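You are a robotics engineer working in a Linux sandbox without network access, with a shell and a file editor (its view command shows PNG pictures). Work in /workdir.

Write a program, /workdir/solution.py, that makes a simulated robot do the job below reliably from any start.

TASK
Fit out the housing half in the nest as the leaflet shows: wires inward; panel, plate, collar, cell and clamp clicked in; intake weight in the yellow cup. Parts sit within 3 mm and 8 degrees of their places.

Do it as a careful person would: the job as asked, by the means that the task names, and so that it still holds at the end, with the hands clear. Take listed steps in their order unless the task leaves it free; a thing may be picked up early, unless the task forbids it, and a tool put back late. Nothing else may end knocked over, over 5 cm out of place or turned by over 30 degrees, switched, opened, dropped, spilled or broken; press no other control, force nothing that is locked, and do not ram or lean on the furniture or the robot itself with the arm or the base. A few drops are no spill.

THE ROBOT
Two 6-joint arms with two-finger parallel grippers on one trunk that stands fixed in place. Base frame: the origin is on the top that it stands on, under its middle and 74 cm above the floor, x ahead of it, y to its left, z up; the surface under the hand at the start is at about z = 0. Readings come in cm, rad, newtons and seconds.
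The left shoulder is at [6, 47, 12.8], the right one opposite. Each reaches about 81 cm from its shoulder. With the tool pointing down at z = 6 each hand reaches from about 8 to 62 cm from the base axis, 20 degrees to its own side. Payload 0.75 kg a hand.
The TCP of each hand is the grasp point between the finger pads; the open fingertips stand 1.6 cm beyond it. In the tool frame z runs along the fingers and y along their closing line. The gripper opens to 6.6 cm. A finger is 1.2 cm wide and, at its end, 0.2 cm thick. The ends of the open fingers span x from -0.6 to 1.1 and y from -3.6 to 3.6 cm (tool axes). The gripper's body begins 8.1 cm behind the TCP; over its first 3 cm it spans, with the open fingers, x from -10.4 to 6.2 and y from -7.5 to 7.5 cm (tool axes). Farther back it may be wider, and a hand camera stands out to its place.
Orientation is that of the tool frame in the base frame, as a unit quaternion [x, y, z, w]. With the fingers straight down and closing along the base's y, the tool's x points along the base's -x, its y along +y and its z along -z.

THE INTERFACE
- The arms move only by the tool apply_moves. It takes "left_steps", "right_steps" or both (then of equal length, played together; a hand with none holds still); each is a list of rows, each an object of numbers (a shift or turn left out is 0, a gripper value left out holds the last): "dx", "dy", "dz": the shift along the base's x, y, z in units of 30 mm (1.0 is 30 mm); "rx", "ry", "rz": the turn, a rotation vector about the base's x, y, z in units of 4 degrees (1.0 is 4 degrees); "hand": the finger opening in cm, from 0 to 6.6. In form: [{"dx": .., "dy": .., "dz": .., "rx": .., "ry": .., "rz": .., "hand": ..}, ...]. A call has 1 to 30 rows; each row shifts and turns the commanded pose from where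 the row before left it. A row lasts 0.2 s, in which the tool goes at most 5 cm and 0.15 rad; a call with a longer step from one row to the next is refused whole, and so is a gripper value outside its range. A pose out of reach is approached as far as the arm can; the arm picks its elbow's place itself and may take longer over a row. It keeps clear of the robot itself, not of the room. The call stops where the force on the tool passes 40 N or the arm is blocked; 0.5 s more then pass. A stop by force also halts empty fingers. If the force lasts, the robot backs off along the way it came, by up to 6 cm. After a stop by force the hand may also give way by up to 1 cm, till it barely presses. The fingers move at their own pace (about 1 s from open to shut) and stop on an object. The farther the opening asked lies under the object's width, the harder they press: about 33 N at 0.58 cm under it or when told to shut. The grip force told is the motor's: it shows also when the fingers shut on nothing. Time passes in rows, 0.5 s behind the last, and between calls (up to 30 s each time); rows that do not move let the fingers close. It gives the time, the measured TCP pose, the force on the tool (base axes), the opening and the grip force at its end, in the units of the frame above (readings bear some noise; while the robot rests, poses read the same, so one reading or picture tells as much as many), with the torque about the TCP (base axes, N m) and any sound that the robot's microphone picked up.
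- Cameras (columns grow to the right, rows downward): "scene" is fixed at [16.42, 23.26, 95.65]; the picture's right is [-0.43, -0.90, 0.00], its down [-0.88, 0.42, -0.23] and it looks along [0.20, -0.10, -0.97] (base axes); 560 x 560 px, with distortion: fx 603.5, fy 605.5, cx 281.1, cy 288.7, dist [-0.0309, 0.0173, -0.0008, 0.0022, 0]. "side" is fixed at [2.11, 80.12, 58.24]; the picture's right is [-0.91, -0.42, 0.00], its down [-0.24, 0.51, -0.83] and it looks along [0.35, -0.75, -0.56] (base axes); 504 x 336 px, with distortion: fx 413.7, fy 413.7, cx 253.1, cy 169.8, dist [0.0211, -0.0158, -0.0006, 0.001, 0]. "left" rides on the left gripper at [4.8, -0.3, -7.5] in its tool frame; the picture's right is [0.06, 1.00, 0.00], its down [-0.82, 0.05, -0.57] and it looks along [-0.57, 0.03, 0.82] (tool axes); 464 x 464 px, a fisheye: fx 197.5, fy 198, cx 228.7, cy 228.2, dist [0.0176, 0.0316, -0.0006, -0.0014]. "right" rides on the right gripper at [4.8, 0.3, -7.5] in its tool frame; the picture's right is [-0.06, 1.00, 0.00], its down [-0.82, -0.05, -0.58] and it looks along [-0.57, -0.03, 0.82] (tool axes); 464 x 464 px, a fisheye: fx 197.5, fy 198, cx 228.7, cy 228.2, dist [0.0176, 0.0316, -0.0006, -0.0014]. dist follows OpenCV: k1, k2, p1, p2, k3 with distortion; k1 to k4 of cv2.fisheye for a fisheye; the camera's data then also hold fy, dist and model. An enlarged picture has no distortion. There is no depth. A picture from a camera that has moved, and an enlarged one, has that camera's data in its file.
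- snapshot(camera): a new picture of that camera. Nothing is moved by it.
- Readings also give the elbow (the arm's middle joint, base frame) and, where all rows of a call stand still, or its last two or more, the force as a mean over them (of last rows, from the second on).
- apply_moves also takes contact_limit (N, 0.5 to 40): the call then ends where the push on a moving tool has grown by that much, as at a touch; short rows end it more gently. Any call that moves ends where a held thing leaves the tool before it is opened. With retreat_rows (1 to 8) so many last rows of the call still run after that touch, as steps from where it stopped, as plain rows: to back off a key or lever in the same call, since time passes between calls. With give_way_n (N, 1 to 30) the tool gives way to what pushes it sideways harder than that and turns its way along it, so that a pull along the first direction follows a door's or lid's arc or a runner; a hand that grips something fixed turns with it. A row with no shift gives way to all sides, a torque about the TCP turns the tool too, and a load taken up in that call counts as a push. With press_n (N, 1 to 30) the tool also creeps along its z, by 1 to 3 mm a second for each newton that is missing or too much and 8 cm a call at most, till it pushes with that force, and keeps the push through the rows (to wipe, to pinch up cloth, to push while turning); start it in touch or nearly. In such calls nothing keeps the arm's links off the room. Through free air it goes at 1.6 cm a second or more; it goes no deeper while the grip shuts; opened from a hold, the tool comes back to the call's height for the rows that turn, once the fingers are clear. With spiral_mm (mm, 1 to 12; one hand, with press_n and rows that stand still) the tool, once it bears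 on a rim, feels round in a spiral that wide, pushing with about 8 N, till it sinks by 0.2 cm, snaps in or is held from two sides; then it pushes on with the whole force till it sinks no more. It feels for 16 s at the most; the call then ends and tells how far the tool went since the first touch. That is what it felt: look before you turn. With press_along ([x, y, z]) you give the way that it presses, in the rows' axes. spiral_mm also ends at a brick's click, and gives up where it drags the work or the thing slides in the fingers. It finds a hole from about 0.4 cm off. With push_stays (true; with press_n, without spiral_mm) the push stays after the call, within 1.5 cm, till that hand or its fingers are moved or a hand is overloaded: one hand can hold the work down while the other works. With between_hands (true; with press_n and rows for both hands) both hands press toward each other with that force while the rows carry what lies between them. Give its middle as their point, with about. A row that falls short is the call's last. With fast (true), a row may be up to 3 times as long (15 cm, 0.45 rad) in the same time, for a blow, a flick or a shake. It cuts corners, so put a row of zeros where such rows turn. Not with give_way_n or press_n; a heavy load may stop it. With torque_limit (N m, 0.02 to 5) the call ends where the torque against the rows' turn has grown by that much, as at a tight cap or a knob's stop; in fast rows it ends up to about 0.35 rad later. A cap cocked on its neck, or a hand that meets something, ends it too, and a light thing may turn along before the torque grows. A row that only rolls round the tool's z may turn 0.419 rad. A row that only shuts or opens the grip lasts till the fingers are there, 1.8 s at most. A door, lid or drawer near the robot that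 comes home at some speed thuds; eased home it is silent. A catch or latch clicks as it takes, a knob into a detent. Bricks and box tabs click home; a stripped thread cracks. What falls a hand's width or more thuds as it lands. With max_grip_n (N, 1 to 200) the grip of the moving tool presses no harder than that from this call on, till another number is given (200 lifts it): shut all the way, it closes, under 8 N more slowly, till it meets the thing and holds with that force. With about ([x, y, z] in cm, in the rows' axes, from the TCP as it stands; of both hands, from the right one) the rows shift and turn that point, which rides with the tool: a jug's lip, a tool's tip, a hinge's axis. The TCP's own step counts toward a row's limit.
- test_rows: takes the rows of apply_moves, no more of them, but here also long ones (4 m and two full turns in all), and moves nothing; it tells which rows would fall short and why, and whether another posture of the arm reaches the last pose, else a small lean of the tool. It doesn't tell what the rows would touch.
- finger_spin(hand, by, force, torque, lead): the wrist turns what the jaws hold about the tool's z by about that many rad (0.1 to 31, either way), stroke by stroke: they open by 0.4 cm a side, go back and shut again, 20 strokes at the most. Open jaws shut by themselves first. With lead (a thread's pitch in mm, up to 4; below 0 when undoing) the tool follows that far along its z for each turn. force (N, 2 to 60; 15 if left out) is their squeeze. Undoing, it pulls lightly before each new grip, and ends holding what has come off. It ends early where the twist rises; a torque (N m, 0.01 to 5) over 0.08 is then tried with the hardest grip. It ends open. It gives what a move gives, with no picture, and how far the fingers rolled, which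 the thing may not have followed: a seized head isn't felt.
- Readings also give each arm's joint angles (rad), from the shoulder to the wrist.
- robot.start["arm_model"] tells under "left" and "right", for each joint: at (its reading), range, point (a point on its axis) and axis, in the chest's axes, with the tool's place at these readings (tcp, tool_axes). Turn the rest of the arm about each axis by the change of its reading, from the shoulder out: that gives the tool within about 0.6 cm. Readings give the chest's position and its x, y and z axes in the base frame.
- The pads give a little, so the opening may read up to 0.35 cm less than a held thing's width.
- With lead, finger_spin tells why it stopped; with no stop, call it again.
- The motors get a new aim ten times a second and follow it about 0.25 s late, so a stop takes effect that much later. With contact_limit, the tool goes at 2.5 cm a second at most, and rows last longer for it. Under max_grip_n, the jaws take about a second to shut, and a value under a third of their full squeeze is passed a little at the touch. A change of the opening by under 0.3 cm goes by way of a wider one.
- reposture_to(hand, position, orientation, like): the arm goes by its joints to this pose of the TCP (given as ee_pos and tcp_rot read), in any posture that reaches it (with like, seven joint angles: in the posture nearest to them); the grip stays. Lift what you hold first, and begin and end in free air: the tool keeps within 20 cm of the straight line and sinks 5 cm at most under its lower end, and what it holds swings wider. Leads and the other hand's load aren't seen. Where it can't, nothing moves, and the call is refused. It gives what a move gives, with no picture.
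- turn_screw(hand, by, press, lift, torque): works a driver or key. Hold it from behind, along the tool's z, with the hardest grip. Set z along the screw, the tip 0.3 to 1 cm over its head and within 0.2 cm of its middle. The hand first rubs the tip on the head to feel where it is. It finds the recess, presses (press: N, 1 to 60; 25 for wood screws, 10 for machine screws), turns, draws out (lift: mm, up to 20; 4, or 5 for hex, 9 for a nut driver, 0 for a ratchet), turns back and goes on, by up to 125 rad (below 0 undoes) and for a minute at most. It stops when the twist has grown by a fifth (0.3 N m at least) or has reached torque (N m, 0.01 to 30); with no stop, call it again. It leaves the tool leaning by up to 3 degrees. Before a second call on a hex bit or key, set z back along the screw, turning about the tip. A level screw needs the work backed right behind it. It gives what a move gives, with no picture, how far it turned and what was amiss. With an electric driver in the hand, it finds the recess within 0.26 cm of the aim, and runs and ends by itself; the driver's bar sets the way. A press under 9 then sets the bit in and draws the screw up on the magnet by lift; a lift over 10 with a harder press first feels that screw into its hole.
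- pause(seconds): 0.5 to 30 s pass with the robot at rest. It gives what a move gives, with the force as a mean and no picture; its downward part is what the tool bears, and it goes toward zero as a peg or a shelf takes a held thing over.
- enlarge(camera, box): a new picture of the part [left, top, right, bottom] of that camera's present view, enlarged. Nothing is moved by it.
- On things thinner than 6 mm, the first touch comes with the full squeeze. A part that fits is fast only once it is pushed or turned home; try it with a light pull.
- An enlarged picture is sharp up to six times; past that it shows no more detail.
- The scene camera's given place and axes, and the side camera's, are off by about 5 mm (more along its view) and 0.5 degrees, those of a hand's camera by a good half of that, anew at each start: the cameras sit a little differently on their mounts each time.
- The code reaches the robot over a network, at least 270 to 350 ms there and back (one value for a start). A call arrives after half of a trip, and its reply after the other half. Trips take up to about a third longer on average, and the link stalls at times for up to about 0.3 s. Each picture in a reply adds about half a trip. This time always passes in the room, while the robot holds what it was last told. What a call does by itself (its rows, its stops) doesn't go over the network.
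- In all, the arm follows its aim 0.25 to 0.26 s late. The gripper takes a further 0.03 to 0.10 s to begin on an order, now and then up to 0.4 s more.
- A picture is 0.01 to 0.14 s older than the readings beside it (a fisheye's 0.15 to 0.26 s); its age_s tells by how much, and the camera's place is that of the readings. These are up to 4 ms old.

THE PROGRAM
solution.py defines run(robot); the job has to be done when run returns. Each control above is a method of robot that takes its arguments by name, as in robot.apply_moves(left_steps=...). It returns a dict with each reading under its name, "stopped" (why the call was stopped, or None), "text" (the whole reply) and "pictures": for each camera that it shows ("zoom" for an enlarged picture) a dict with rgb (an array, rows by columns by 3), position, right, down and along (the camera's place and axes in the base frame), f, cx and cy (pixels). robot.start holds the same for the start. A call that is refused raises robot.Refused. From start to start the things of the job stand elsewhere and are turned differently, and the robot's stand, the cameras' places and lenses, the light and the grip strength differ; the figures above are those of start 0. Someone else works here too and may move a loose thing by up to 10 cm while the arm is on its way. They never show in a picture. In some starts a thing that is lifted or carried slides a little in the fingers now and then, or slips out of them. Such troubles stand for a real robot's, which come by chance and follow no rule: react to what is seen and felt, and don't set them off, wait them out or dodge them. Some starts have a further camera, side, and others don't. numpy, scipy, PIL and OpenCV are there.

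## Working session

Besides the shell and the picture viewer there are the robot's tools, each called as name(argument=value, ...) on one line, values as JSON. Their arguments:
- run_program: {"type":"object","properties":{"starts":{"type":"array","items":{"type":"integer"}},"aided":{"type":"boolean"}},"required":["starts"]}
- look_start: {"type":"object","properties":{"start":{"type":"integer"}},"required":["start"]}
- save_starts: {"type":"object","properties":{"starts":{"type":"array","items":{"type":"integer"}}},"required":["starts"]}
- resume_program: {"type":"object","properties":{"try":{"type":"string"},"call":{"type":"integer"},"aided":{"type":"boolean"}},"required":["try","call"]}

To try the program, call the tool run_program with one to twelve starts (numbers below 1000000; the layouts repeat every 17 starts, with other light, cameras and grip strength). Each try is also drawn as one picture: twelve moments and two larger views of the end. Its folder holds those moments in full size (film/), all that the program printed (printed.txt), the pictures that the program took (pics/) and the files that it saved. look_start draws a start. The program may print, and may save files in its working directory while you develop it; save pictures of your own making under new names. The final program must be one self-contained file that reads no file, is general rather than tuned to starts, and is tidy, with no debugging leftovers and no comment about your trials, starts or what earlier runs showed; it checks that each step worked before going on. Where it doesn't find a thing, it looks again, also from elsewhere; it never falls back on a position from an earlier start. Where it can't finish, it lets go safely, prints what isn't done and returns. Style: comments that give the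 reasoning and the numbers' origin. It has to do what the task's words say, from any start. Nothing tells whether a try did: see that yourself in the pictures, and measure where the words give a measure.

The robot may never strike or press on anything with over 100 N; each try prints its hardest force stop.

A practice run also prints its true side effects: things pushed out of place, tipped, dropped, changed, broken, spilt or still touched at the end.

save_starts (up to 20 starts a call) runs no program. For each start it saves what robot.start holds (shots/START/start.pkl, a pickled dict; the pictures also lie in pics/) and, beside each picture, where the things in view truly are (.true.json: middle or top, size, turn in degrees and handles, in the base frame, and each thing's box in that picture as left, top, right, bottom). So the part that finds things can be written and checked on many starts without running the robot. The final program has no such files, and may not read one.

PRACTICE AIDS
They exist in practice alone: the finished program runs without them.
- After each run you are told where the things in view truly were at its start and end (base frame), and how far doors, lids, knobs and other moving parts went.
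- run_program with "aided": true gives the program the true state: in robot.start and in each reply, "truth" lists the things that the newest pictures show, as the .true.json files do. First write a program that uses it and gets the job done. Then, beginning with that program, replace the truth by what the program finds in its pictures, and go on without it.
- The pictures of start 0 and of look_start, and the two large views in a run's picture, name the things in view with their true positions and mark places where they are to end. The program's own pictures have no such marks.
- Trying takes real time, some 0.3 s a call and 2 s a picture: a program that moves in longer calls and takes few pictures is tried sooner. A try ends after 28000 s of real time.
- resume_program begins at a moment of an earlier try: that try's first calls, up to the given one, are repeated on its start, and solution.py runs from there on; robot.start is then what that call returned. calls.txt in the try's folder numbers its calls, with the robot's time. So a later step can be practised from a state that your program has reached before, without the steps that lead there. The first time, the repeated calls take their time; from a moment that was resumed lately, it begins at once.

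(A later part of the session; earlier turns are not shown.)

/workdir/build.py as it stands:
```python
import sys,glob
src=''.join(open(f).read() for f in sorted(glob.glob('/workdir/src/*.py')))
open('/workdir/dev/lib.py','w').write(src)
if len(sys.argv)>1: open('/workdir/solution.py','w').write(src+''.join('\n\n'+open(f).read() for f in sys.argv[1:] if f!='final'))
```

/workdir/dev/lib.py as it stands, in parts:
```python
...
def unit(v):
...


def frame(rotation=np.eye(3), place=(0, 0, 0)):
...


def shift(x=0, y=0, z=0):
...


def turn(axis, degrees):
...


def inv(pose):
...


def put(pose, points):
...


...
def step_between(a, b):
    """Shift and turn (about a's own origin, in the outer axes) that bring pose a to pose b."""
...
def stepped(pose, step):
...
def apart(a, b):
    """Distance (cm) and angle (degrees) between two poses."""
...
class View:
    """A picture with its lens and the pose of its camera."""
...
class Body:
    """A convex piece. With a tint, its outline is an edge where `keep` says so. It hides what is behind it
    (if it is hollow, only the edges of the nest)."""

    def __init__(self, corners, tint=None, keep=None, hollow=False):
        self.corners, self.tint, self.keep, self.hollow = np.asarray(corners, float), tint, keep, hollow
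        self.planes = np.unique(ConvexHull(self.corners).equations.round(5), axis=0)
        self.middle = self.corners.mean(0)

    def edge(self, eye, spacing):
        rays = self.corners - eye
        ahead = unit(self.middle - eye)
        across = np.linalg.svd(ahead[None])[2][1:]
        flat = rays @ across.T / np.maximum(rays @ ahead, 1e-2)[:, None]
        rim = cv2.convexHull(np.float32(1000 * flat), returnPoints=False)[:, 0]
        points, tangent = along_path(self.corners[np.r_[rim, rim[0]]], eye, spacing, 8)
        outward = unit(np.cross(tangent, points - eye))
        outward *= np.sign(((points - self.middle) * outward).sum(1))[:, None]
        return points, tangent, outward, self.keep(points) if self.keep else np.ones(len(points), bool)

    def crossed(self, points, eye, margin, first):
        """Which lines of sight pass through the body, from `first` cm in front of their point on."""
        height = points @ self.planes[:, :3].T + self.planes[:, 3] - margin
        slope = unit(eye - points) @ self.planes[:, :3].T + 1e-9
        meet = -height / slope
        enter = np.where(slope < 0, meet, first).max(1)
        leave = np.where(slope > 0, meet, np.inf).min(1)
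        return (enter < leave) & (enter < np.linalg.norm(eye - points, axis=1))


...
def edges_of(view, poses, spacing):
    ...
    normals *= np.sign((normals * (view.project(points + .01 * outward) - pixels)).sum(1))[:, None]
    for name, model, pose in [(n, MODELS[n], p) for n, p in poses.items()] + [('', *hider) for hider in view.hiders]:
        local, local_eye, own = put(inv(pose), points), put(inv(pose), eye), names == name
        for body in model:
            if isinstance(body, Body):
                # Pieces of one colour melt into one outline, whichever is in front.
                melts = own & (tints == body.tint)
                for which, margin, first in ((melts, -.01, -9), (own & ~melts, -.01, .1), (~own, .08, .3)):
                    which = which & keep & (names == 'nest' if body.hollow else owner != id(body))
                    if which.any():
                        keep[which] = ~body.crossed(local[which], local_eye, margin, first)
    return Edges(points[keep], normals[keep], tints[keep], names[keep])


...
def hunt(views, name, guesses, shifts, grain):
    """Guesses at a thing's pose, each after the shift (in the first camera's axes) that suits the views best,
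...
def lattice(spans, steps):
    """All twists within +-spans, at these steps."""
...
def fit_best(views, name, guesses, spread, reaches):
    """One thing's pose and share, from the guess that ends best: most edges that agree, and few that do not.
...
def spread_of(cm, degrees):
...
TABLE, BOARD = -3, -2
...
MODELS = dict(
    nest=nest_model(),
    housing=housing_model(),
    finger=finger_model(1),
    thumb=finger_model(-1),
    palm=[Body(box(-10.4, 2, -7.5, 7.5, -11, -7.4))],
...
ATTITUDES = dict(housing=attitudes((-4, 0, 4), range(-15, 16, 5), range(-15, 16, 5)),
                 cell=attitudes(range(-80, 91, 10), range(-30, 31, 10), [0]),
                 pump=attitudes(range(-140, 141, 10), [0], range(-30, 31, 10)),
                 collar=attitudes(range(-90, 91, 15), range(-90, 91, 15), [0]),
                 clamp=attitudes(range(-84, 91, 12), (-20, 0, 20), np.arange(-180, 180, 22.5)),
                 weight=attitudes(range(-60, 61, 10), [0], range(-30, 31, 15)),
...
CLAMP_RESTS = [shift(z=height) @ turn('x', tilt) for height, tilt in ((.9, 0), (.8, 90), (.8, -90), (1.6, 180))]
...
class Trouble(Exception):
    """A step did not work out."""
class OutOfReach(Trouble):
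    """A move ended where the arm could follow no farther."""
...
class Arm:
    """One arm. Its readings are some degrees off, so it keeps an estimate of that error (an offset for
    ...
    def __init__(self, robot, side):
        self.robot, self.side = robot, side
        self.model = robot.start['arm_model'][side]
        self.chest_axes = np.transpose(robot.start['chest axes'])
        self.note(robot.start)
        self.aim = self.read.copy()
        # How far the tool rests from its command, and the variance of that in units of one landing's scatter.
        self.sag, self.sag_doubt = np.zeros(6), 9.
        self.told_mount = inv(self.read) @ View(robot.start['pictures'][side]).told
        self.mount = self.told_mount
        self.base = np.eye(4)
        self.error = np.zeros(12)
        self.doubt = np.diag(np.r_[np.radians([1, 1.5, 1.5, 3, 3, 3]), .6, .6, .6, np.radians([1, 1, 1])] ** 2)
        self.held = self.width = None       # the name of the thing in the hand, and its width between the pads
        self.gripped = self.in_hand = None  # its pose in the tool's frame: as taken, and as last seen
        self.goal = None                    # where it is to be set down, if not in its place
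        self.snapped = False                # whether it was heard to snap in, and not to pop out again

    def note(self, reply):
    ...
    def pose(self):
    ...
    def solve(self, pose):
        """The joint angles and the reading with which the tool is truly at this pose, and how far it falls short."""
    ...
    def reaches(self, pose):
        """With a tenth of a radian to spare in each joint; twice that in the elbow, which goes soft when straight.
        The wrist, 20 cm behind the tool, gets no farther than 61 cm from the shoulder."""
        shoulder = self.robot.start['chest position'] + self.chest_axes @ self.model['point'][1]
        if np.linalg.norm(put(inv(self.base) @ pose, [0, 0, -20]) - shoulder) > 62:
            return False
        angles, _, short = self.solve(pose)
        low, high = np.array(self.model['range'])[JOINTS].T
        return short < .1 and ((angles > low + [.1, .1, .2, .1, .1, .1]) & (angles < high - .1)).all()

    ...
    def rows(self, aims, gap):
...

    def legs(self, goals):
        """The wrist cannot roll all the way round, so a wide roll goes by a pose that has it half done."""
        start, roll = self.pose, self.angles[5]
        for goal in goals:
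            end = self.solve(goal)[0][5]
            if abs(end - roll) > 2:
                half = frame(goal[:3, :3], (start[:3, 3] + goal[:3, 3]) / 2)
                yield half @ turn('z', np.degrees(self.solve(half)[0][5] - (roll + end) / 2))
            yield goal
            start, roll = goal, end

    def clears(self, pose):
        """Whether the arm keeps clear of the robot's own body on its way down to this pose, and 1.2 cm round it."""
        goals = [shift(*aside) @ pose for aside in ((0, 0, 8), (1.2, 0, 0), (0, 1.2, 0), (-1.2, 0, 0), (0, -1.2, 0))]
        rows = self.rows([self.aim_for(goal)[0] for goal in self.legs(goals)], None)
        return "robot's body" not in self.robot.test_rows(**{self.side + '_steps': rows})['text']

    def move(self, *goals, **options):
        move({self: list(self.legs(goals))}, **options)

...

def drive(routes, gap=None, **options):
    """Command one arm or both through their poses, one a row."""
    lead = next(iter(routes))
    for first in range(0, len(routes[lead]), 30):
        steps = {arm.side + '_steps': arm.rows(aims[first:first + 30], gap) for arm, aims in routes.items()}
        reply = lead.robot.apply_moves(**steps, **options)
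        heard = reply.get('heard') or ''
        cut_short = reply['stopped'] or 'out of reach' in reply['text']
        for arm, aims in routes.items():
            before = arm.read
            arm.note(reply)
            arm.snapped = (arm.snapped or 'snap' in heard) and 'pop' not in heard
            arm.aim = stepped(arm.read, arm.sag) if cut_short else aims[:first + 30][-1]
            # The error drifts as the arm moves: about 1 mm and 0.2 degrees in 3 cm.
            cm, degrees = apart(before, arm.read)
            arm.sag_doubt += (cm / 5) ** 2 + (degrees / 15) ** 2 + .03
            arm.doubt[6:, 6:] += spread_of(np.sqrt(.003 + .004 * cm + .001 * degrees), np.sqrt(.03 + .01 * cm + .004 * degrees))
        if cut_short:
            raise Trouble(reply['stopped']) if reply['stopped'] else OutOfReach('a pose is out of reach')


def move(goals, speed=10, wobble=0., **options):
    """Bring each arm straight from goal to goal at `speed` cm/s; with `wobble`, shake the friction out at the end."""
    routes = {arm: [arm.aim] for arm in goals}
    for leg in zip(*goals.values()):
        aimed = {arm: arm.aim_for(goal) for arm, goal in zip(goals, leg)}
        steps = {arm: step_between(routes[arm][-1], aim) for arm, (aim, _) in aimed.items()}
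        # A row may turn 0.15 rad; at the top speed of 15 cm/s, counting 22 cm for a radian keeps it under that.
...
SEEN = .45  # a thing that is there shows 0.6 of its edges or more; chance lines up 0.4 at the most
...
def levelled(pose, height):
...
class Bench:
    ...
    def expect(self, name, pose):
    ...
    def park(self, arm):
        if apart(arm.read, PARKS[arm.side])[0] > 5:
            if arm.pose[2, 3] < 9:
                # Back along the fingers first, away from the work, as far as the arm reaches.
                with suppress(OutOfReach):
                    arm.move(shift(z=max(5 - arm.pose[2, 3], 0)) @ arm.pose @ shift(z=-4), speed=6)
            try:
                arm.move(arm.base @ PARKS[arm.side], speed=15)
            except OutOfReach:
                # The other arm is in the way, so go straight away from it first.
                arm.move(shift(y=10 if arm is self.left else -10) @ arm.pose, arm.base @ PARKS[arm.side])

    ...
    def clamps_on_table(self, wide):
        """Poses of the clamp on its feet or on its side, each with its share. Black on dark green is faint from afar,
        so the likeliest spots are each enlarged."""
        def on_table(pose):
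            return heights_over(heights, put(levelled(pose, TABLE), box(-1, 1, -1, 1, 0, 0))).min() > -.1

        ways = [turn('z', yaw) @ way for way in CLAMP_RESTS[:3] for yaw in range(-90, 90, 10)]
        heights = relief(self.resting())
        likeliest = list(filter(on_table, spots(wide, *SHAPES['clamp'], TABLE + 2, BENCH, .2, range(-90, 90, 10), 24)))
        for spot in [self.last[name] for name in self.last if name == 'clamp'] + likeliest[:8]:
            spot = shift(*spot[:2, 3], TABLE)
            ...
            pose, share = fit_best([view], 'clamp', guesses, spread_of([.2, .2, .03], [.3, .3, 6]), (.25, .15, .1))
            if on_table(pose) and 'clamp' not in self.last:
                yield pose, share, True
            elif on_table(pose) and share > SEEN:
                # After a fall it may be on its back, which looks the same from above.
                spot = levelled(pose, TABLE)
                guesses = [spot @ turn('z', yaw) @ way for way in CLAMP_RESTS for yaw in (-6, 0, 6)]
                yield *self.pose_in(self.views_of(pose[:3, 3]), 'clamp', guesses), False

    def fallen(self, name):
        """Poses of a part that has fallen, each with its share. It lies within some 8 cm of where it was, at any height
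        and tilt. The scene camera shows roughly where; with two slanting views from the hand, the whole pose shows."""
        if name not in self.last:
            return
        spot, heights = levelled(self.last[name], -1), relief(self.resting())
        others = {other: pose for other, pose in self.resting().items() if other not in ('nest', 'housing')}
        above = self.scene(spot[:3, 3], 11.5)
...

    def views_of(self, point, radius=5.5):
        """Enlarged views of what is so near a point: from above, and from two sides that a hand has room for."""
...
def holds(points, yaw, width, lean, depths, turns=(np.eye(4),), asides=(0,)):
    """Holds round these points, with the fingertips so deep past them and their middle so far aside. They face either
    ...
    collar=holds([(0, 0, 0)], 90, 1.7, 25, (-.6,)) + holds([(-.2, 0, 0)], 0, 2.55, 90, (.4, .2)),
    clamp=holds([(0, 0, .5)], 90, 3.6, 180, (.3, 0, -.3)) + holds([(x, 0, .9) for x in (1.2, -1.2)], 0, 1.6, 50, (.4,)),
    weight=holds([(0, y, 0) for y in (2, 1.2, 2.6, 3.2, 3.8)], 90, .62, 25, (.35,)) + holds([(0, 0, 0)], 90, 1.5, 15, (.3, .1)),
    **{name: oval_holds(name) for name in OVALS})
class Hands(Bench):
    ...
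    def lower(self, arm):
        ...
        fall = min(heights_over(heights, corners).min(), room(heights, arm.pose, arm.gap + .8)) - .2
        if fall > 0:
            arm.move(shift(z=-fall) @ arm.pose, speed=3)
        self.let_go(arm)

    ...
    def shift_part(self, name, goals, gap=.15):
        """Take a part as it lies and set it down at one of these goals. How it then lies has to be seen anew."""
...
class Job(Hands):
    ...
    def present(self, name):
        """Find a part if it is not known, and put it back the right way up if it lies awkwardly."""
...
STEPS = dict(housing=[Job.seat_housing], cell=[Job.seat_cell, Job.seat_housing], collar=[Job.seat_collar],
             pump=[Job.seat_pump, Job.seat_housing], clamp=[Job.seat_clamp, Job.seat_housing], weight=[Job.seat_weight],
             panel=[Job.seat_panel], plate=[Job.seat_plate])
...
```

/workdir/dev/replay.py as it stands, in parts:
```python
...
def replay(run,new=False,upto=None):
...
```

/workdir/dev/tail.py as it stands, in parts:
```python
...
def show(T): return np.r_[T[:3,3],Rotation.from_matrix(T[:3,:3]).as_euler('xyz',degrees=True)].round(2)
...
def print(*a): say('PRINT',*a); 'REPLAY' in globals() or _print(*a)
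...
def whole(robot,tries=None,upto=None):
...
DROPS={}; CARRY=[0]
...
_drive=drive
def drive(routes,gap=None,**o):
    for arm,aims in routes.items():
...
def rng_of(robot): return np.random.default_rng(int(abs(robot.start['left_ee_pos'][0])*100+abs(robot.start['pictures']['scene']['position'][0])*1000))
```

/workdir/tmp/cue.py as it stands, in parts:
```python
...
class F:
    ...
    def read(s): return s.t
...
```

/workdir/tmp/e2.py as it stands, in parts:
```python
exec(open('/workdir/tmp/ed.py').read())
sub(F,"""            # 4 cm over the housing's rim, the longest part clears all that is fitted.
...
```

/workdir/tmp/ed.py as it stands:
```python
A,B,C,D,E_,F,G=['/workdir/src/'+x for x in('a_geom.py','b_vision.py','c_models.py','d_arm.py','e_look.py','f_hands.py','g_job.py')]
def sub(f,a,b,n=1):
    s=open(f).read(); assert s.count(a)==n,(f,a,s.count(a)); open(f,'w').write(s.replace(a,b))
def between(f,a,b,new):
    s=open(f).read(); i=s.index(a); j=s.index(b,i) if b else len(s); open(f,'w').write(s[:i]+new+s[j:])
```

View /workdir/tmp/m.png

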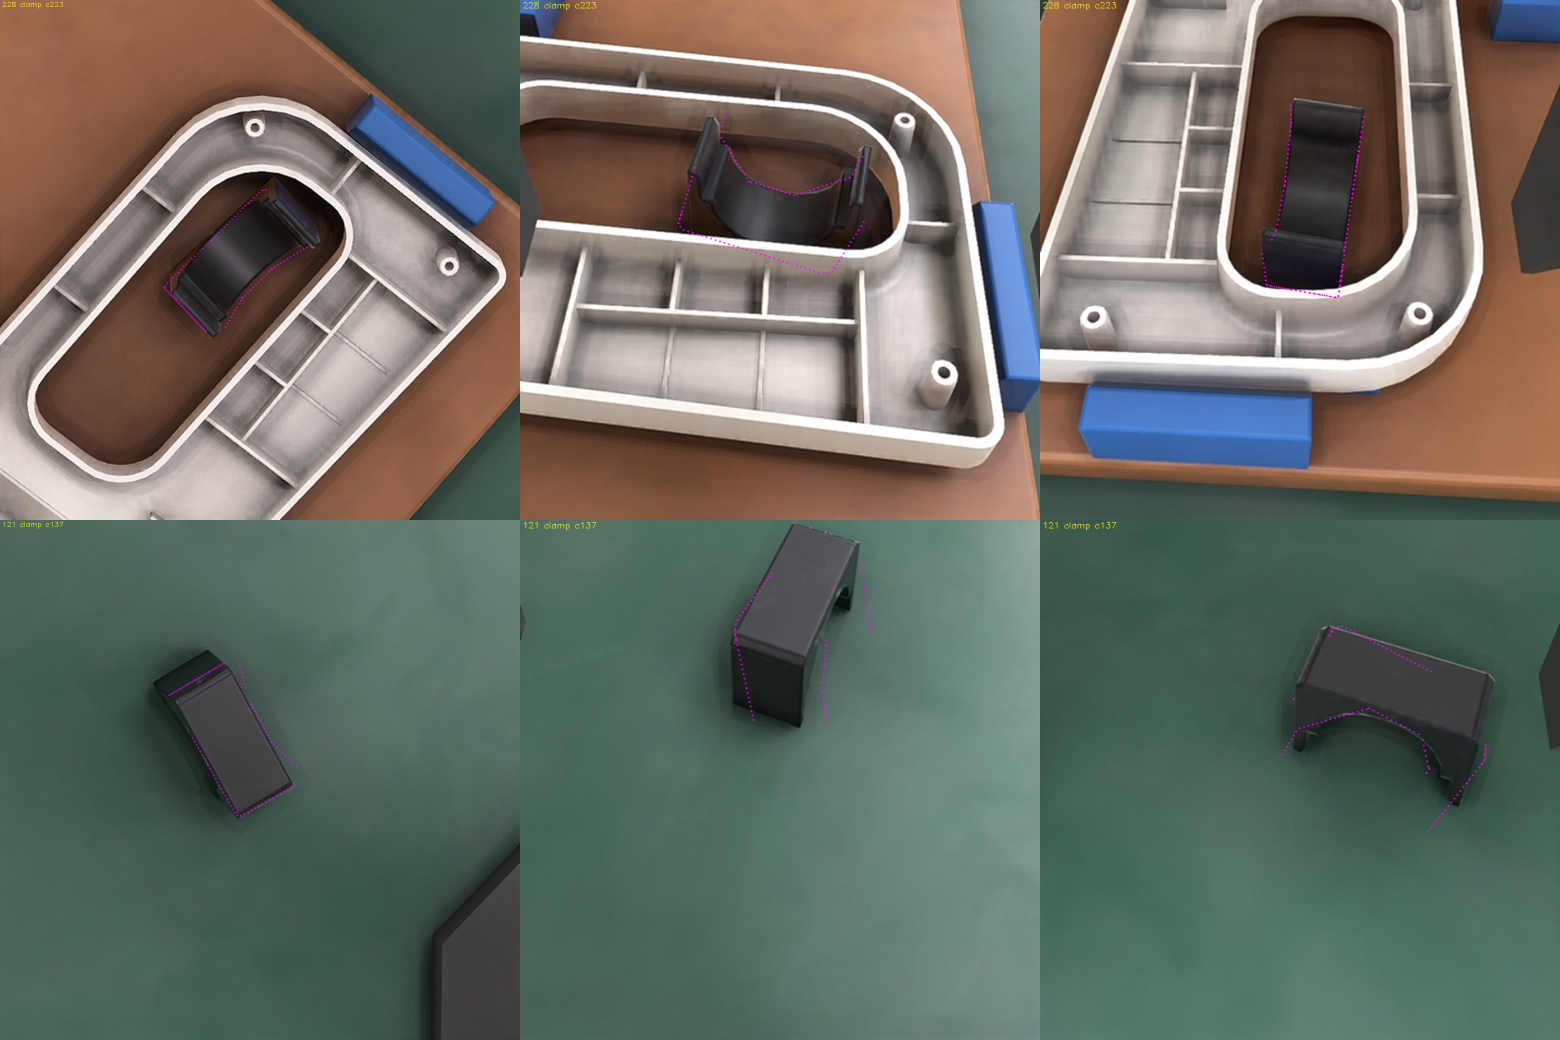

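```bash
cd /workdir; cat > tmp/e3.py <<'E'
exec(open('/workdir/tmp/ed.py').read())
sub(B,"""It hides what is behind it
    (if it is hollow, only the edges of the nest).\"\"\"""","""It hides what is behind it,
    and, unless it is hollow, what is in it.\"\"\"""")
sub(B,"""        return (enter < leave) & (enter < np.linalg.norm(eye - points, axis=1))
""","""        return (enter < leave) & (enter < np.linalg.norm(eye - points, axis=1)) & ~(self.hollow & (height < 0).all(1))
""")
sub(B,"(names == 'nest' if body.hollow else owner != id(body))","(~own if body.hollow else owner != id(body))")
between(E_,"            if on_table(pose) and 'clamp' not in self.last:","    def fallen(",'''            if on_table(pose) and share > SEEN:
                yield self.clamp_at_rest(pose) if 'clamp' in self.last else pose, share, True

    def clamp_at_rest(self, pose):
        """After a fall the clamp may be on its back, which looks much the same from above; slanting views tell. This far
        from the nest the hand knows its place less well, so each view is fitted alone."""
        views, shifts = self.views_of(pose[:3, 3]), lattice([1.5, 1.5, 0, 0, 0, 0], [.15] * 6)
        ways = [levelled(pose, TABLE) @ way for way in CLAMP_RESTS]
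        shares = [[fit_best([view], 'clamp', hunt([view], 'clamp', [way], shifts, .15), spread_of(.3, 3), (.25, .15, .1))[1]
                   for view in views] for way in ways]
        return ways[np.sum(shares, axis=1).argmax()]

''')
sub(F,"holds([(0, 0, .5)], 90, 3.6, 180, (.3, 0, -.3)) + holds([(x, 0, .9) for x in (1.2, -1.2)], 0, 1.6, 50, (.4,)),",
"""holds([(0, 0, .5)], 90, 3.6, 180, (.3, 0, -.3))
    + holds([(x, 0, .8) for x in (1.2, -1.2)], 0, 1.6, 40, (.4,), [np.eye(4), shift(z=1.6) @ turn('x', 180)]),""")
between(D,"    def legs(","    def clears(",'''    def legs(self, goals):
        """The wrist cannot roll all the way round, so a wide roll goes by a pose that has it half done. A long way
        also bends there, so as to pass 22 cm from the arm's own shoulder."""
        start, roll, shoulder = self.pose, self.angles[5], put(self.base, self.shoulder)
        for goal in goals:
            end, half = self.solve(goal)[0][5], frame(goal[:3, :3], (start[:3, 3] + goal[:3, 3]) / 2)
            away = (half[:3, 3] - shoulder) * [1, 1, 0]
            bend = max(22 - np.linalg.norm(away), 0) * (apart(start, goal)[0] > 25)
            if abs(end - roll) > 2 or bend > 3:
                half = shift(*bend * unit(away)) @ half
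                yield half @ turn('z', np.degrees(self.solve(half)[0][5] - (roll + end) / 2))
            yield goal
            start, roll = goal, end

''')
sub(D,"""        shoulder = self.robot.start['chest position'] + self.chest_axes @ self.model['point'][1]
        if np.linalg.norm(put(inv(self.base) @ pose, [0, 0, -20]) - shoulder) > 62:""","""        if np.linalg.norm(put(inv(self.base) @ pose, [0, 0, -20]) - self.shoulder) > 62:""")
sub(D,"""        self.note(robot.start)
""","""        self.shoulder = robot.start['chest position'] + self.chest_axes @ self.model['point'][1]
        self.note(robot.start)
""")
between(D,"def drive(","def move(",'''def drive(routes, gap=None, **options):
    """Command one arm or both through their poses, one a row."""
    lead = next(iter(routes))
    for first in range(0, len(routes[lead]), 30):
        steps = {arm.side + '_steps': arm.rows(aims[first:first + 30], gap) for arm, aims in routes.items()}
        reply = lead.robot.apply_moves(**steps, **options)
        heard = reply.get('heard') or ''
        cut_short, back = reply['stopped'] or 'out of reach' in reply['text'], {}
        for arm, aims in routes.items():
            before = arm.read
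            arm.note(reply)
            arm.snapped = (arm.snapped or 'snap' in heard) and 'pop' not in heard
            arm.aim = stepped(arm.read, arm.sag) if cut_short else aims[:first + 30][-1]
            # The error drifts as the arm moves: about 1 mm and 0.2 degrees in 3 cm.
            cm, degrees = apart(before, arm.read)
            arm.sag_doubt += (cm / 5) ** 2 + (degrees / 15) ** 2 + .03
            arm.doubt[6:, 6:] += spread_of(np.sqrt(.003 + .004 * cm + .001 * degrees), np.sqrt(.03 + .01 * cm + .004 * degrees))
            back[arm] = [stepped(arm.aim, step_between(arm.read, before) / max(1, cm / 3, degrees / 8))]
        if cut_short:
            if "robot's body" in reply['text'] and len(routes[lead]) > 1:
                # This near to itself the robot would refuse the next move too, so one row takes it back the way it came.
                with suppress(Trouble):
                    drive(back)
            raise Trouble(reply['stopped']) if reply['stopped'] else OutOfReach('a pose is out of reach')


''')
sub(F,"""        if fall > 0:
            arm.move(shift(z=-fall) @ arm.pose, speed=3)
""","""        with suppress(OutOfReach):
            arm.move(shift(z=-max(fall, 0)) @ arm.pose, speed=3)
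""")
E
python3 tmp/e3.py; python3 build.py dev/tail.py tmp/main.py; sed -n 1,200p dev/replay.py | head -70
```

```text
"""replay.py run_folder [--new] fit_ids... : replays a run offline (with the code it used, or the present solution.py) and draws fits"""
import sys; sys.path.insert(0,'/workdir/dev')
from util import *
def replay(run,new=False,upto=None):
    calls=pickle.load(open(run+'/calls.pkl','rb'))
    g={'__name__':'sol','REPLAY':1}; exec(compile(open('/workdir/solution.py' if new else run+'/solution.py').read(),'sol','exec'),g)
    files=sorted((f for f in glob.glob(run+'/pics/*.png') if '/000_' not in f),key=lambda f:int(f.split('/')[-1].split('_')[0]))
    pc=[i for i,c in enumerate(calls) if i and not isinstance(c[2],str) and c[2]['pictures']]; where=dict(zip(pc,files)); g['WHERE']=where
    def fill(i,r):
        r=dict(r); r['pictures']={k:dict(p) for k,p in r['pictures'].items()}
        for k,p in r['pictures'].items(): p['rgb']=cv2.imread(where[i] if i else f'{run}/pics/000_{k}.png')[:,:,::-1].copy()
        return r
    class Refused(Exception): pass
    class Stop(BaseException): pass
    class R:
        replay=True; start=fill(0,calls[0][2])
        def __getattr__(s,name):
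            if name=='Refused': return Refused
            if name=='calls': return [(0,0,calls[min(g['N'][0],len(calls)-1)][2])]
            def call(**kw):
                g['N'][0]+=1; i=g['N'][0]
                if i>=len(calls) or calls[i][0]!=name or (upto is not None and len(g['FITS'])>upto): raise Stop
                if isinstance(calls[i][2],str): raise Refused(calls[i][2])
                return fill(i,calls[i][2])
            return call
    try: g['run'](R())
    except Stop: pass
    return g
def draw(g,ids,S=1):
    ims=[]
    for i in ids:
        if i[0]=='c':
            im=cv2.imread(g['WHERE'][int(i[1:])])[::-1,::-1,::-1].copy(); cv2.putText(im,i,(4,14),0,.5,(255,255,0),1); ims.append(im); continue
        i,_,k=str(i).partition('.'); n,name,views,things=g['FITS'][int(i)]
        for v in (views if not k else [views[int(k)]]):
            im=cv2.resize(v.rgb,None,fx=S,fy=S,interpolation=cv2.INTER_CUBIC); e=g['edges_of'](v,things,4)
            for u in (v.project(e.points)+.5)*S-.5: cv2.circle(im,(int(round(u[0]*16)),int(round(u[1]*16))),16,(255,0,255),-1,cv2.LINE_AA,4)
            im=im[::-1,::-1].copy(); cv2.putText(im,f'{i} {name} c{n}',(4,14),0,.5,(255,255,0),1); ims.append(im)
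    montage('/workdir/tmp/m.png',ims,min(3,len(ims)),520)
if __name__=='__main__':
    a=sys.argv[2:]; new='--new' in a; ids=[x for x in a if x[0]!='-']
    run=sys.argv[1].rstrip('/'); run=sorted(glob.glob('/workdir/runs/*'))[-1] if run=='.' else sorted(glob.glob(f'/workdir/runs/{run}*'),key=len)[0]
    g=replay(run,new,max([int(x.split('.')[0]) for x in ids if x[0]!='c']+[-1]) if ids else None)
    if ids: draw(g,ids,2)
    if '--log' in a: print('\n'.join(g['LOG']))
```

```bash
cd /workdir; cat > tmp/t1.py <<'E'
import sys; sys.path.insert(0,'/workdir/dev')
from replay import replay
import lib as L, numpy as np
def conv(g,v):
    w=L.View.__new__(L.View); w.__dict__.update(v.__dict__); w.channels={}
    inv={id(m):n for n,m in g['MODELS'].items()}
    w.hiders=[(L.MODELS[inv[id(m)]],p) for m,p in v.hiders]; return w
if __name__=='__main__':
    g=replay('/workdir/runs/038_start119',False,229)
    for i in (184,228):
        n,name,views,things=g['FITS'][i]; views=[conv(g,v) for v in views]
        spot=L.shift(-11,4,-1)@L.turn('z',-8)
        gs=L.hunt(views,'clamp',[spot@w for w in L.ATTITUDES['clamp']],L.lattice([.8,.8,2.1,0,0,0],[.2,.2,.3,1,1,1]),.2)
        p,s=L.fit_best(views,'clamp',gs[:10],L.spread_of(.3,8),(.4,.25,.15,.1)); print(g['show'](p),s)
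    n,name,views,things=g['FITS'][121]; views=[conv(g,v) for v in views]
    for w in L.CLAMP_RESTS:
        way=L.shift(-26,18.3,-3)@L.turn('z',72)@w
        print([round(L.fit_best([v],'clamp',L.hunt([v],'clamp',[way],L.lattice([1.5,1.5,0,0,0,0],[.15]*6),.15),L.spread_of(.3,3),(.25,.15,.1))[1],2) for v in views])
E
python3 tmp/t1.py
```

```text
Still running in the background as job /tmp/bash_jobs.1000/814a7c41a8c1 (pid 13872).
```

```bash
cat /tmp/bash_jobs.1000/814a7c41a8c1/stdout /tmp/bash_jobs.1000/814a7c41a8c1/stderr
```

```text
[ -10.91    3.89   -0.37 -177.38  -13.79   -4.2 ] 0.511864406779661
[-10.69   3.99  -1.23  -0.09  -7.34  -8.2 ] 0.5686274509803921
[0.91, 0.97, 0.88]
[0.11, 0.44, 0.73]
[0.48, 0.39, 0.44]
[0.62, 0.71, 0.42]
```

```bash
cd /workdir; cat > tmp/main.py <<'E'
def main(robot):
    global ORDER
    r=rng_of(robot)
    DROPS['clamp']=[r.uniform(2,30),r.uniform(2,30)]
    def misplace(j):
        if j.again: return
        j.present('clamp'); old=j.poses['clamp']; a=np.radians(r.uniform(120,200))
        _reaches=Arm.reaches; Arm.reaches=lambda s,p: _reaches(s,p) and s.side=='left' and (p[2,3]>1 or s.clears(p))
        try: j.shift_part('clamp',[(abs(d-10)+.01*abs(y-y0),shift(d*np.cos(a),d*np.sin(a))@levelled(old,-2.1)@turn('z',y)) for y0 in [r.uniform(-60,60)] for d in(10,7,4) for y in range(-90,91,45)])
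        finally: Arm.reaches=_reaches
        print('MOVED',show(j.last['clamp']).round()); j.expect('clamp',old); j.last.pop('clamp')
    STEPS['clamp']=[misplace]+STEPS['clamp']
    ORDER=('housing','clamp'); whole(robot,upto='clamp')
E
python3 build.py dev/tail.py tmp/main.py; python3 -c "import solution"
```

```text
(no output)
```

run_program(starts=[121,124,125,126,127,122], aided=true)

```text
start 121: the program ran to its end; ended at 5062 s after 1377 calls; force stops 0; side effects: none; picture: runs/039_start121/film.png
truly, at the start (base frame, cm): bare housing half middle [40.2, 36.0, 0.8], turned -92.0 degrees; leaded pump middle [46.7, 9.7, 3.0], turned -90.0 degrees; piped intake weight middle [40.7, -3.6, 1.7], turned 90.0 degrees; leaded switch panel middle [46.7, 19.4, 3.0], turned -90.0 degrees; leaded lamp plate middle [46.7, 0.5, 3.0], turned -90.0 degrees; leaded battery cell middle [41.7, 13.8, 2.5], turned -180.0 degrees; piped bottle collar middle [44.3, 4.2, 3.0], turned -90.0 degrees; pump clamp middle [25.4, 33.0, 1.3], turned -85.0 degrees; crank case middle [35.5, -13.5, 3.6], turned -90.0 degrees; diaphragm holder middle [27.0, -16.5, 0.7], turned -90.0 degrees; short intake tube middle [41.2, 1.4, 2.0]; large motor middle [44.0, -13.5, 3.2], turned -90.0 degrees; wobble plate middle [37.0, -21.5, 0.9], turned -90.0 degrees; short feed tube middle [46.9, 5.0, 3.3]; black cell wire middle [43.6, 11.7, 1.7]; red cell wire middle [43.4, 12.2, 1.7]
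truly, at the end (base frame, cm): bare housing half middle [29.6, 9.9, 2.0], turned -89.0 degrees; leaded pump middle [46.7, 9.7, 3.0], turned -90.0 degrees; piped intake weight middle [40.7, -3.6, 1.7], turned 90.0 degrees; leaded switch panel middle [46.7, 19.4, 3.0], turned -90.0 degrees; leaded lamp plate middle [46.7, 0.5, 3.0], turned -90.0 degrees; leaded battery cell middle [41.7, 13.8, 2.5], turned -180.0 degrees; piped bottle collar middle [44.3, 4.2, 3.0], turned -90.0 degrees; pump clamp middle [28.8, 30.7, 0.8], turned -60.0 degrees; diaphragm holder middle [27.0, -16.5, 0.7], turned -90.0 degrees; wobble plate middle [37.0, -21.5, 0.9], turned -90.0 degrees; crank case middle [35.5, -13.5, 3.6], turned -90.0 degrees; valve plate middle [44.5, -43.5, 0.6], turned -90.0 degrees; brass cam middle [45.0, -21.5, 0.6], turned -90.0 degrees; large motor middle [44.0, -13.5, 3.2], turned -90.0 degrees; pump head middle [44.5, -52.5, 1.2], turned -90.0 degrees
MOVED [-17.  30.  -2.  -0.  -0.   5.]
seat_clamp the clamp is not where it should be
DROP clamp from [-3.1 10.1  5.8] to [-4.  14.7 -2.2] 64 t90
seat_clamp induced
seat_clamp the clamp is not where it should be
seat_clamp the clamp will not lie so that it can be taken
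seat_clamp the clamp will not lie so that it can be taken
seat_clamp the clamp will not lie so that it can be taken
seat_clamp the clamp will not lie so that it can be taken
seat_clamp the clamp is not in sight
seat_clamp the clamp will not lie so that it can be taken
Not done: clamp

start 124: the program ran to its end; ended at 832 s after 450 calls; force stops 0; side effects: none; picture: runs/039_start124/film.png
truly, at the start (base frame, cm): bare housing half middle [29.1, 35.5, 0.8], turned -101.0 degrees; leaded pump middle [46.7, 9.7, 3.0], turned -90.0 degrees; piped intake weight middle [40.7, -3.6, 1.7], turned 90.0 degrees; leaded switch panel middle [46.7, 19.4, 3.0], turned -90.0 degrees; leaded lamp plate middle [46.7, 0.5, 3.0], turned -90.0 degrees; leaded battery cell middle [41.7, 13.8, 2.5], turned -180.0 degrees; piped bottle collar middle [44.3, 4.2, 3.0], turned -90.0 degrees; pump clamp middle [15.7, 26.9, 1.3], turned -66.0 degrees; short intake tube middle [41.2, 1.4, 2.0]; crank case middle [35.5, -13.5, 3.6], turned -90.0 degrees; large motor middle [44.0, -13.5, 3.2], turned -90.0 degrees; short feed tube middle [46.9, 5.0, 3.3]; diaphragm holder middle [27.0, -16.5, 0.7], turned -90.0 degrees; wobble plate middle [37.0, -21.5, 0.9], turned -90.0 degrees; black cell wire middle [43.6, 11.7, 1.7]; red cell wire middle [43.4, 12.2, 1.7]
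truly, at the end (base frame, cm): bare housing half middle [29.6, 9.8, 2.0], turned -89.0 degrees; leaded pump middle [46.7, 9.7, 3.0], turned -90.0 degrees; piped intake weight middle [40.7, -3.6, 1.7], turned 90.0 degrees; leaded switch panel middle [46.7, 19.4, 3.0], turned -90.0 degrees; leaded lamp plate middle [46.7, 0.5, 3.0], turned -90.0 degrees; leaded battery cell middle [41.7, 13.8, 2.5], turned -180.0 degrees; piped bottle collar middle [44.3, 4.2, 3.0], turned -90.0 degrees; pump clamp middle [9.5, 33.7, 1.3], turned -66.0 degrees; diaphragm holder middle [27.0, -16.5, 0.7], turned -90.0 degrees; wobble plate middle [37.0, -21.5, 0.9], turned -90.0 degrees; crank case middle [35.5, -13.5, 3.6], turned -90.0 degrees; valve plate middle [44.5, -43.5, 0.6], turned -90.0 degrees; brass cam middle [45.0, -21.5, 0.6], turned -90.0 degrees; large motor middle [44.0, -13.5, 3.2], turned -90.0 degrees; pump head middle [44.5, -52.5, 1.2], turned -90.0 degrees
MOVED [-27.  24.  -2.  -0.   0.  25.]
seat_clamp the clamp is not where it should be
seat_clamp a pose is out of reach
seat_clamp a pose is out of reach
seat_clamp a pose is out of reach
seat_clamp a pose is out of reach
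seat_clamp a pose is out of reach
DROP clamp from [-26.   23.6   6. ] to [-26.   23.7  -1.7] 24 t0
seat_clamp induced
seat_clamp a pose is out of reach
seat_clamp a pose is out of reach
Not done: clamp

start 125: the program ran to its end; ended at 1221 s after 385 calls; force stops 0; side effects: none; picture: runs/039_start125/film.png
truly, at the start (base frame, cm): bare housing half middle [27.5, 32.1, 0.8], turned -61.0 degrees; leaded pump middle [46.7, 9.7, 3.0], turned -90.0 degrees; piped intake weight middle [40.7, -3.6, 1.7], turned 90.0 degrees; leaded switch panel middle [46.7, 19.4, 3.0], turned -90.0 degrees; leaded lamp plate middle [46.7, 0.5, 3.0], turned -90.0 degrees; leaded battery cell middle [41.7, 13.8, 2.5], turned -180.0 degrees; piped bottle collar middle [44.3, 4.2, 3.0], turned -90.0 degrees; pump clamp middle [18.9, 26.5, 1.3], turned -123.0 degrees; crank case middle [35.5, -13.5, 3.6], turned -90.0 degrees; large motor middle [44.0, -13.5, 3.2], turned -90.0 degrees; short intake tube middle [41.2, 1.4, 2.0]; diaphragm holder middle [27.0, -16.5, 0.7], turned -90.0 degrees; red cell wire middle [43.4, 12.2, 1.7]; black cell wire middle [43.6, 11.7, 1.7]; black motor wire middle [48.7, 16.5, 2.2]; wobble plate middle [37.0, -21.5, 0.9], turned -90.0 degrees
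truly, at the end (base frame, cm): bare housing half middle [29.5, 10.1, 2.0], turned -90.0 degrees; leaded pump middle [46.7, 9.7, 3.0], turned -90.0 degrees; piped intake weight middle [40.7, -3.6, 1.7], turned 90.0 degrees; leaded switch panel middle [46.7, 19.4, 3.0], turned -90.0 degrees; leaded lamp plate middle [46.7, 0.5, 3.0], turned -90.0 degrees; leaded battery cell middle [41.7, 13.8, 2.5], turned -180.0 degrees; piped bottle collar middle [44.3, 4.2, 3.0], turned -90.0 degrees; pump clamp middle [35.4, 11.4, 3.4], turned 91.0 degrees; diaphragm holder middle [27.0, -16.5, 0.7], turned -90.0 degrees; wobble plate middle [37.0, -21.5, 0.9], turned -90.0 degrees; crank case middle [35.5, -13.5, 3.6], turned -90.0 degrees; brass cam middle [45.0, -21.5, 0.6], turned -90.0 degrees; valve plate middle [44.5, -43.5, 0.6], turned -90.0 degrees; large motor middle [44.0, -13.5, 3.2], turned -90.0 degrees; pump head middle [44.5, -52.5, 1.2], turned -90.0 degrees
MOVED [-22.  25.  -2.  -0.  -0. -33.]
seat_clamp the clamp is not where it should be
DROP clamp from [-2.8  8.8  5.8] to [-1.3  8.5  0. ] 99 t143
seat_clamp induced
DROP clamp from [-2.6  9.3  5.7] to [-4.2 14.5 -2.2] -51 t90
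seat_clamp induced
Done.

start 126: the program ran to its end; ended at 3370 s after 1566 calls; force stops 1, the hardest at 40 N; side effects: none; picture: runs/039_start126/film.png
truly, at the start (base frame, cm): bare housing half middle [37.7, 34.9, 0.8], turned -79.0 degrees; leaded pump middle [46.7, 9.7, 3.0], turned -90.0 degrees; piped intake weight middle [40.7, -3.6, 1.7], turned 90.0 degrees; leaded switch panel middle [46.7, 19.4, 3.0], turned -90.0 degrees; leaded lamp plate middle [46.7, 0.5, 3.0], turned -90.0 degrees; leaded battery cell middle [41.7, 13.8, 2.5], turned -180.0 degrees; piped bottle collar middle [44.3, 4.2, 3.0], turned -90.0 degrees; pump clamp middle [19.3, 31.3, 1.3], turned -118.0 degrees; short intake tube middle [41.2, 1.4, 2.0]; crank case middle [35.5, -13.5, 3.6], turned -90.0 degrees; large motor middle [44.0, -13.5, 3.2], turned -90.0 degrees; short feed tube middle [46.9, 5.0, 3.3]; diaphragm holder middle [27.0, -16.5, 0.7], turned -90.0 degrees; red cell wire middle [43.4, 12.2, 1.7]; black cell wire middle [43.6, 11.7, 1.7]; black motor wire middle [48.7, 16.5, 2.2]
truly, at the end (base frame, cm): bare housing half middle [29.5, 10.0, 2.0], turned -90.0 degrees; leaded pump middle [46.7, 9.7, 3.0], turned -90.0 degrees; piped intake weight middle [40.7, -3.6, 1.7], turned 90.0 degrees; leaded switch panel middle [46.7, 19.4, 3.0], turned -90.0 degrees; leaded lamp plate middle [46.7, 0.5, 3.0], turned -90.0 degrees; leaded battery cell middle [41.7, 13.8, 2.5], turned -180.0 degrees; piped bottle collar middle [44.3, 4.2, 3.0], turned -90.0 degrees; pump clamp middle [28.3, 30.8, 1.3], turned -91.0 degrees; diaphragm holder middle [27.0, -16.5, 0.7], turned -90.0 degrees; wobble plate middle [37.0, -21.5,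 0.9], turned -90.0 degrees; crank case middle [35.5, -13.5, 3.6], turned -90.0 degrees; brass cam middle [45.0, -21.5, 0.6], turned -90.0 degrees; valve plate middle [44.5, -43.5, 0.6], turned -90.0 degrees; large motor middle [44.0, -13.5, 3.2], turned -90.0 degrees; pump head middle [44.5, -52.5, 1.2], turned -90.0 degrees
MOVED [-20.  27.  -2.  -0.  -0. -28.]
seat_clamp the clamp is not where it should be
seat_clamp a pose is out of reach
DROP clamp from [-4.6 14.6  5.9] to [-1.8 21.  -2.2] -24 t90
seat_clamp induced
DROP clamp from [-0.8  4.6  5.8] to [-6.1  3.9  0.1] 13 t134
seat_clamp induced
seat_clamp the fingers missed the clamp
seat_clamp stopped in row 4 (left hand): the force on the tool passed its limit at 40 N (the readings are from after the stop); the commanded pose is now the measured one
seat_clamp the clamp is not where it should be
seat_clamp the left hand has met something
seat_clamp the clamp is not in sight
Not done: clamp

start 127: the program ran to its end; ended at 1973 s after 502 calls; force stops 0; side effects: none; picture: runs/039_start127/film.png
truly, at the start (base frame, cm): bare housing half middle [32.3, 34.7, 0.8], turned -85.0 degrees; leaded pump middle [46.7, 9.7, 3.0], turned -90.0 degrees; piped intake weight middle [40.7, -3.6, 1.7], turned 90.0 degrees; leaded switch panel middle [46.7, 19.4, 3.0], turned -90.0 degrees; leaded lamp plate middle [46.7, 0.5, 3.0], turned -90.0 degrees; leaded battery cell middle [41.7, 13.8, 2.5], turned -180.0 degrees; piped bottle collar middle [44.3, 4.2, 3.0], turned -90.0 degrees; pump clamp middle [13.1, 20.0, 1.3], turned -76.0 degrees; crank case middle [35.5, -13.5, 3.6], turned -90.0 degrees; large motor middle [44.0, -13.5, 3.2], turned -90.0 degrees; short intake tube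 middle [41.2, 1.4, 2.0]; diaphragm holder middle [27.0, -16.5, 0.7], turned -90.0 degrees; short feed tube middle [46.9, 5.0, 3.3]; wobble plate middle [37.0, -21.5, 0.9], turned -90.0 degrees; brass cam middle [45.0, -21.5, 0.6], turned -90.0 degrees; black cell wire middle [43.6, 11.7, 1.7]
truly, at the end (base frame, cm): bare housing half middle [29.5, 10.0, 2.0], turned -89.0 degrees; leaded pump middle [46.7, 9.7, 3.0], turned -90.0 degrees; piped intake weight middle [40.7, -3.6, 1.7], turned 90.0 degrees; leaded switch panel middle [46.7, 19.4, 3.0], turned -90.0 degrees; leaded lamp plate middle [46.7, 0.5, 3.0], turned -90.0 degrees; leaded battery cell middle [41.7, 13.8, 2.5], turned -180.0 degrees; piped bottle collar middle [44.3, 4.2, 3.0], turned -90.0 degrees; pump clamp middle [29.7, 24.6, 1.3], turned -174.0 degrees; diaphragm holder middle [27.0, -16.5, 0.7], turned -90.0 degrees; wobble plate middle [37.0, -21.5, 0.9], turned -90.0 degrees; crank case middle [35.5, -13.5, 3.6], turned -90.0 degrees; brass cam middle [45.0, -21.5, 0.6], turned -90.0 degrees; valve plate middle [44.5, -43.5, 0.6], turned -90.0 degrees; large motor middle [44.0, -13.5, 3.2], turned -90.0 degrees
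MOVED [-30.  16.  -2.   0.   0.  14.]
seat_clamp the clamp is not where it should be
DROP clamp from [-14.7   8.5   6. ] to [-18.5   5.1  -1.7] 53 t180
seat_clamp induced
DROP clamp from [-6.6 20.   5.9] to [-5.8 14.6 -1.7] -84 t180
seat_clamp induced
seat_clamp the clamp is not in sight
seat_clamp the clamp is not in sight
seat_clamp the clamp is not in sight
seat_clamp the clamp is not in sight
seat_clamp the clamp is not in sight
seat_clamp the clamp is not in sight
Not done: clamp

start 122: the program ran to its end; ended at 562 s after 176 calls; force stops 0; side effects: none; picture: runs/039_start122/film.png
truly, at the start (base frame, cm): bare housing half middle [35.5, 35.7, 0.8], turned -95.0 degrees; leaded pump middle [46.7, 9.7, 3.0], turned -90.0 degrees; piped intake weight middle [40.7, -3.6, 1.7], turned 90.0 degrees; leaded switch panel middle [46.7, 19.4, 3.0], turned -90.0 degrees; leaded lamp plate middle [46.7, 0.5, 3.0], turned -90.0 degrees; leaded battery cell middle [41.7, 13.8, 2.5], turned -180.0 degrees; piped bottle collar middle [44.3, 4.2, 3.0], turned -90.0 degrees; pump clamp middle [14.9, 25.1, 1.3], turned -107.0 degrees; short intake tube middle [41.2, 1.4, 2.0]; crank case middle [35.5, -13.5, 3.6], turned -90.0 degrees; large motor middle [44.0, -13.5, 3.2], turned -90.0 degrees; short feed tube middle [46.9, 5.0, 3.3]; diaphragm holder middle [27.0, -16.5, 0.7], turned -90.0 degrees; wobble plate middle [37.0, -21.5, 0.9], turned -90.0 degrees; black cell wire middle [43.6, 11.7, 1.7]; red cell wire middle [43.4, 12.2, 1.7]
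truly, at the end (base frame, cm): bare housing half middle [29.6, 10.0, 2.0], turned -90.0 degrees; leaded pump middle [46.7, 9.7, 3.0], turned -90.0 degrees; piped intake weight middle [40.7, -3.6, 1.7], turned 90.0 degrees; leaded switch panel middle [46.7, 19.4, 3.0], turned -90.0 degrees; leaded lamp plate middle [46.7, 0.5, 3.0], turned -90.0 degrees; leaded battery cell middle [41.7, 13.8, 2.5], turned -180.0 degrees; piped bottle collar middle [44.3, 4.2, 3.0], turned -90.0 degrees; pump clamp middle [35.6, 11.4, 3.4], turned -89.0 degrees; diaphragm holder middle [27.0, -16.5, 0.7], turned -90.0 degrees; wobble plate middle [37.0, -21.5, 0.9], turned -90.0 degrees; crank case middle [35.5, -13.5, 3.6], turned -90.0 degrees; brass cam middle [45.0, -21.5, 0.6], turned -90.0 degrees; valve plate middle [44.5, -43.5, 0.6], turned -90.0 degrees; large motor middle [44.0, -13.5, 3.2], turned -90.0 degrees; pump head middle [44.5, -52.5, 1.2], turned -90.0 degrees
MOVED [-30.  16.  -2.   0.  -0. -17.]
seat_clamp the clamp is not where it should be
DROP clamp from [-30.3  16.4   3.8] to [-30.2  16.4  -1.7] -18 t0
seat_clamp induced
DROP clamp from [-13.1   8.9   5.9] to [-13.1   8.9   1.2] -10 t0
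seat_clamp induced
Done.
```

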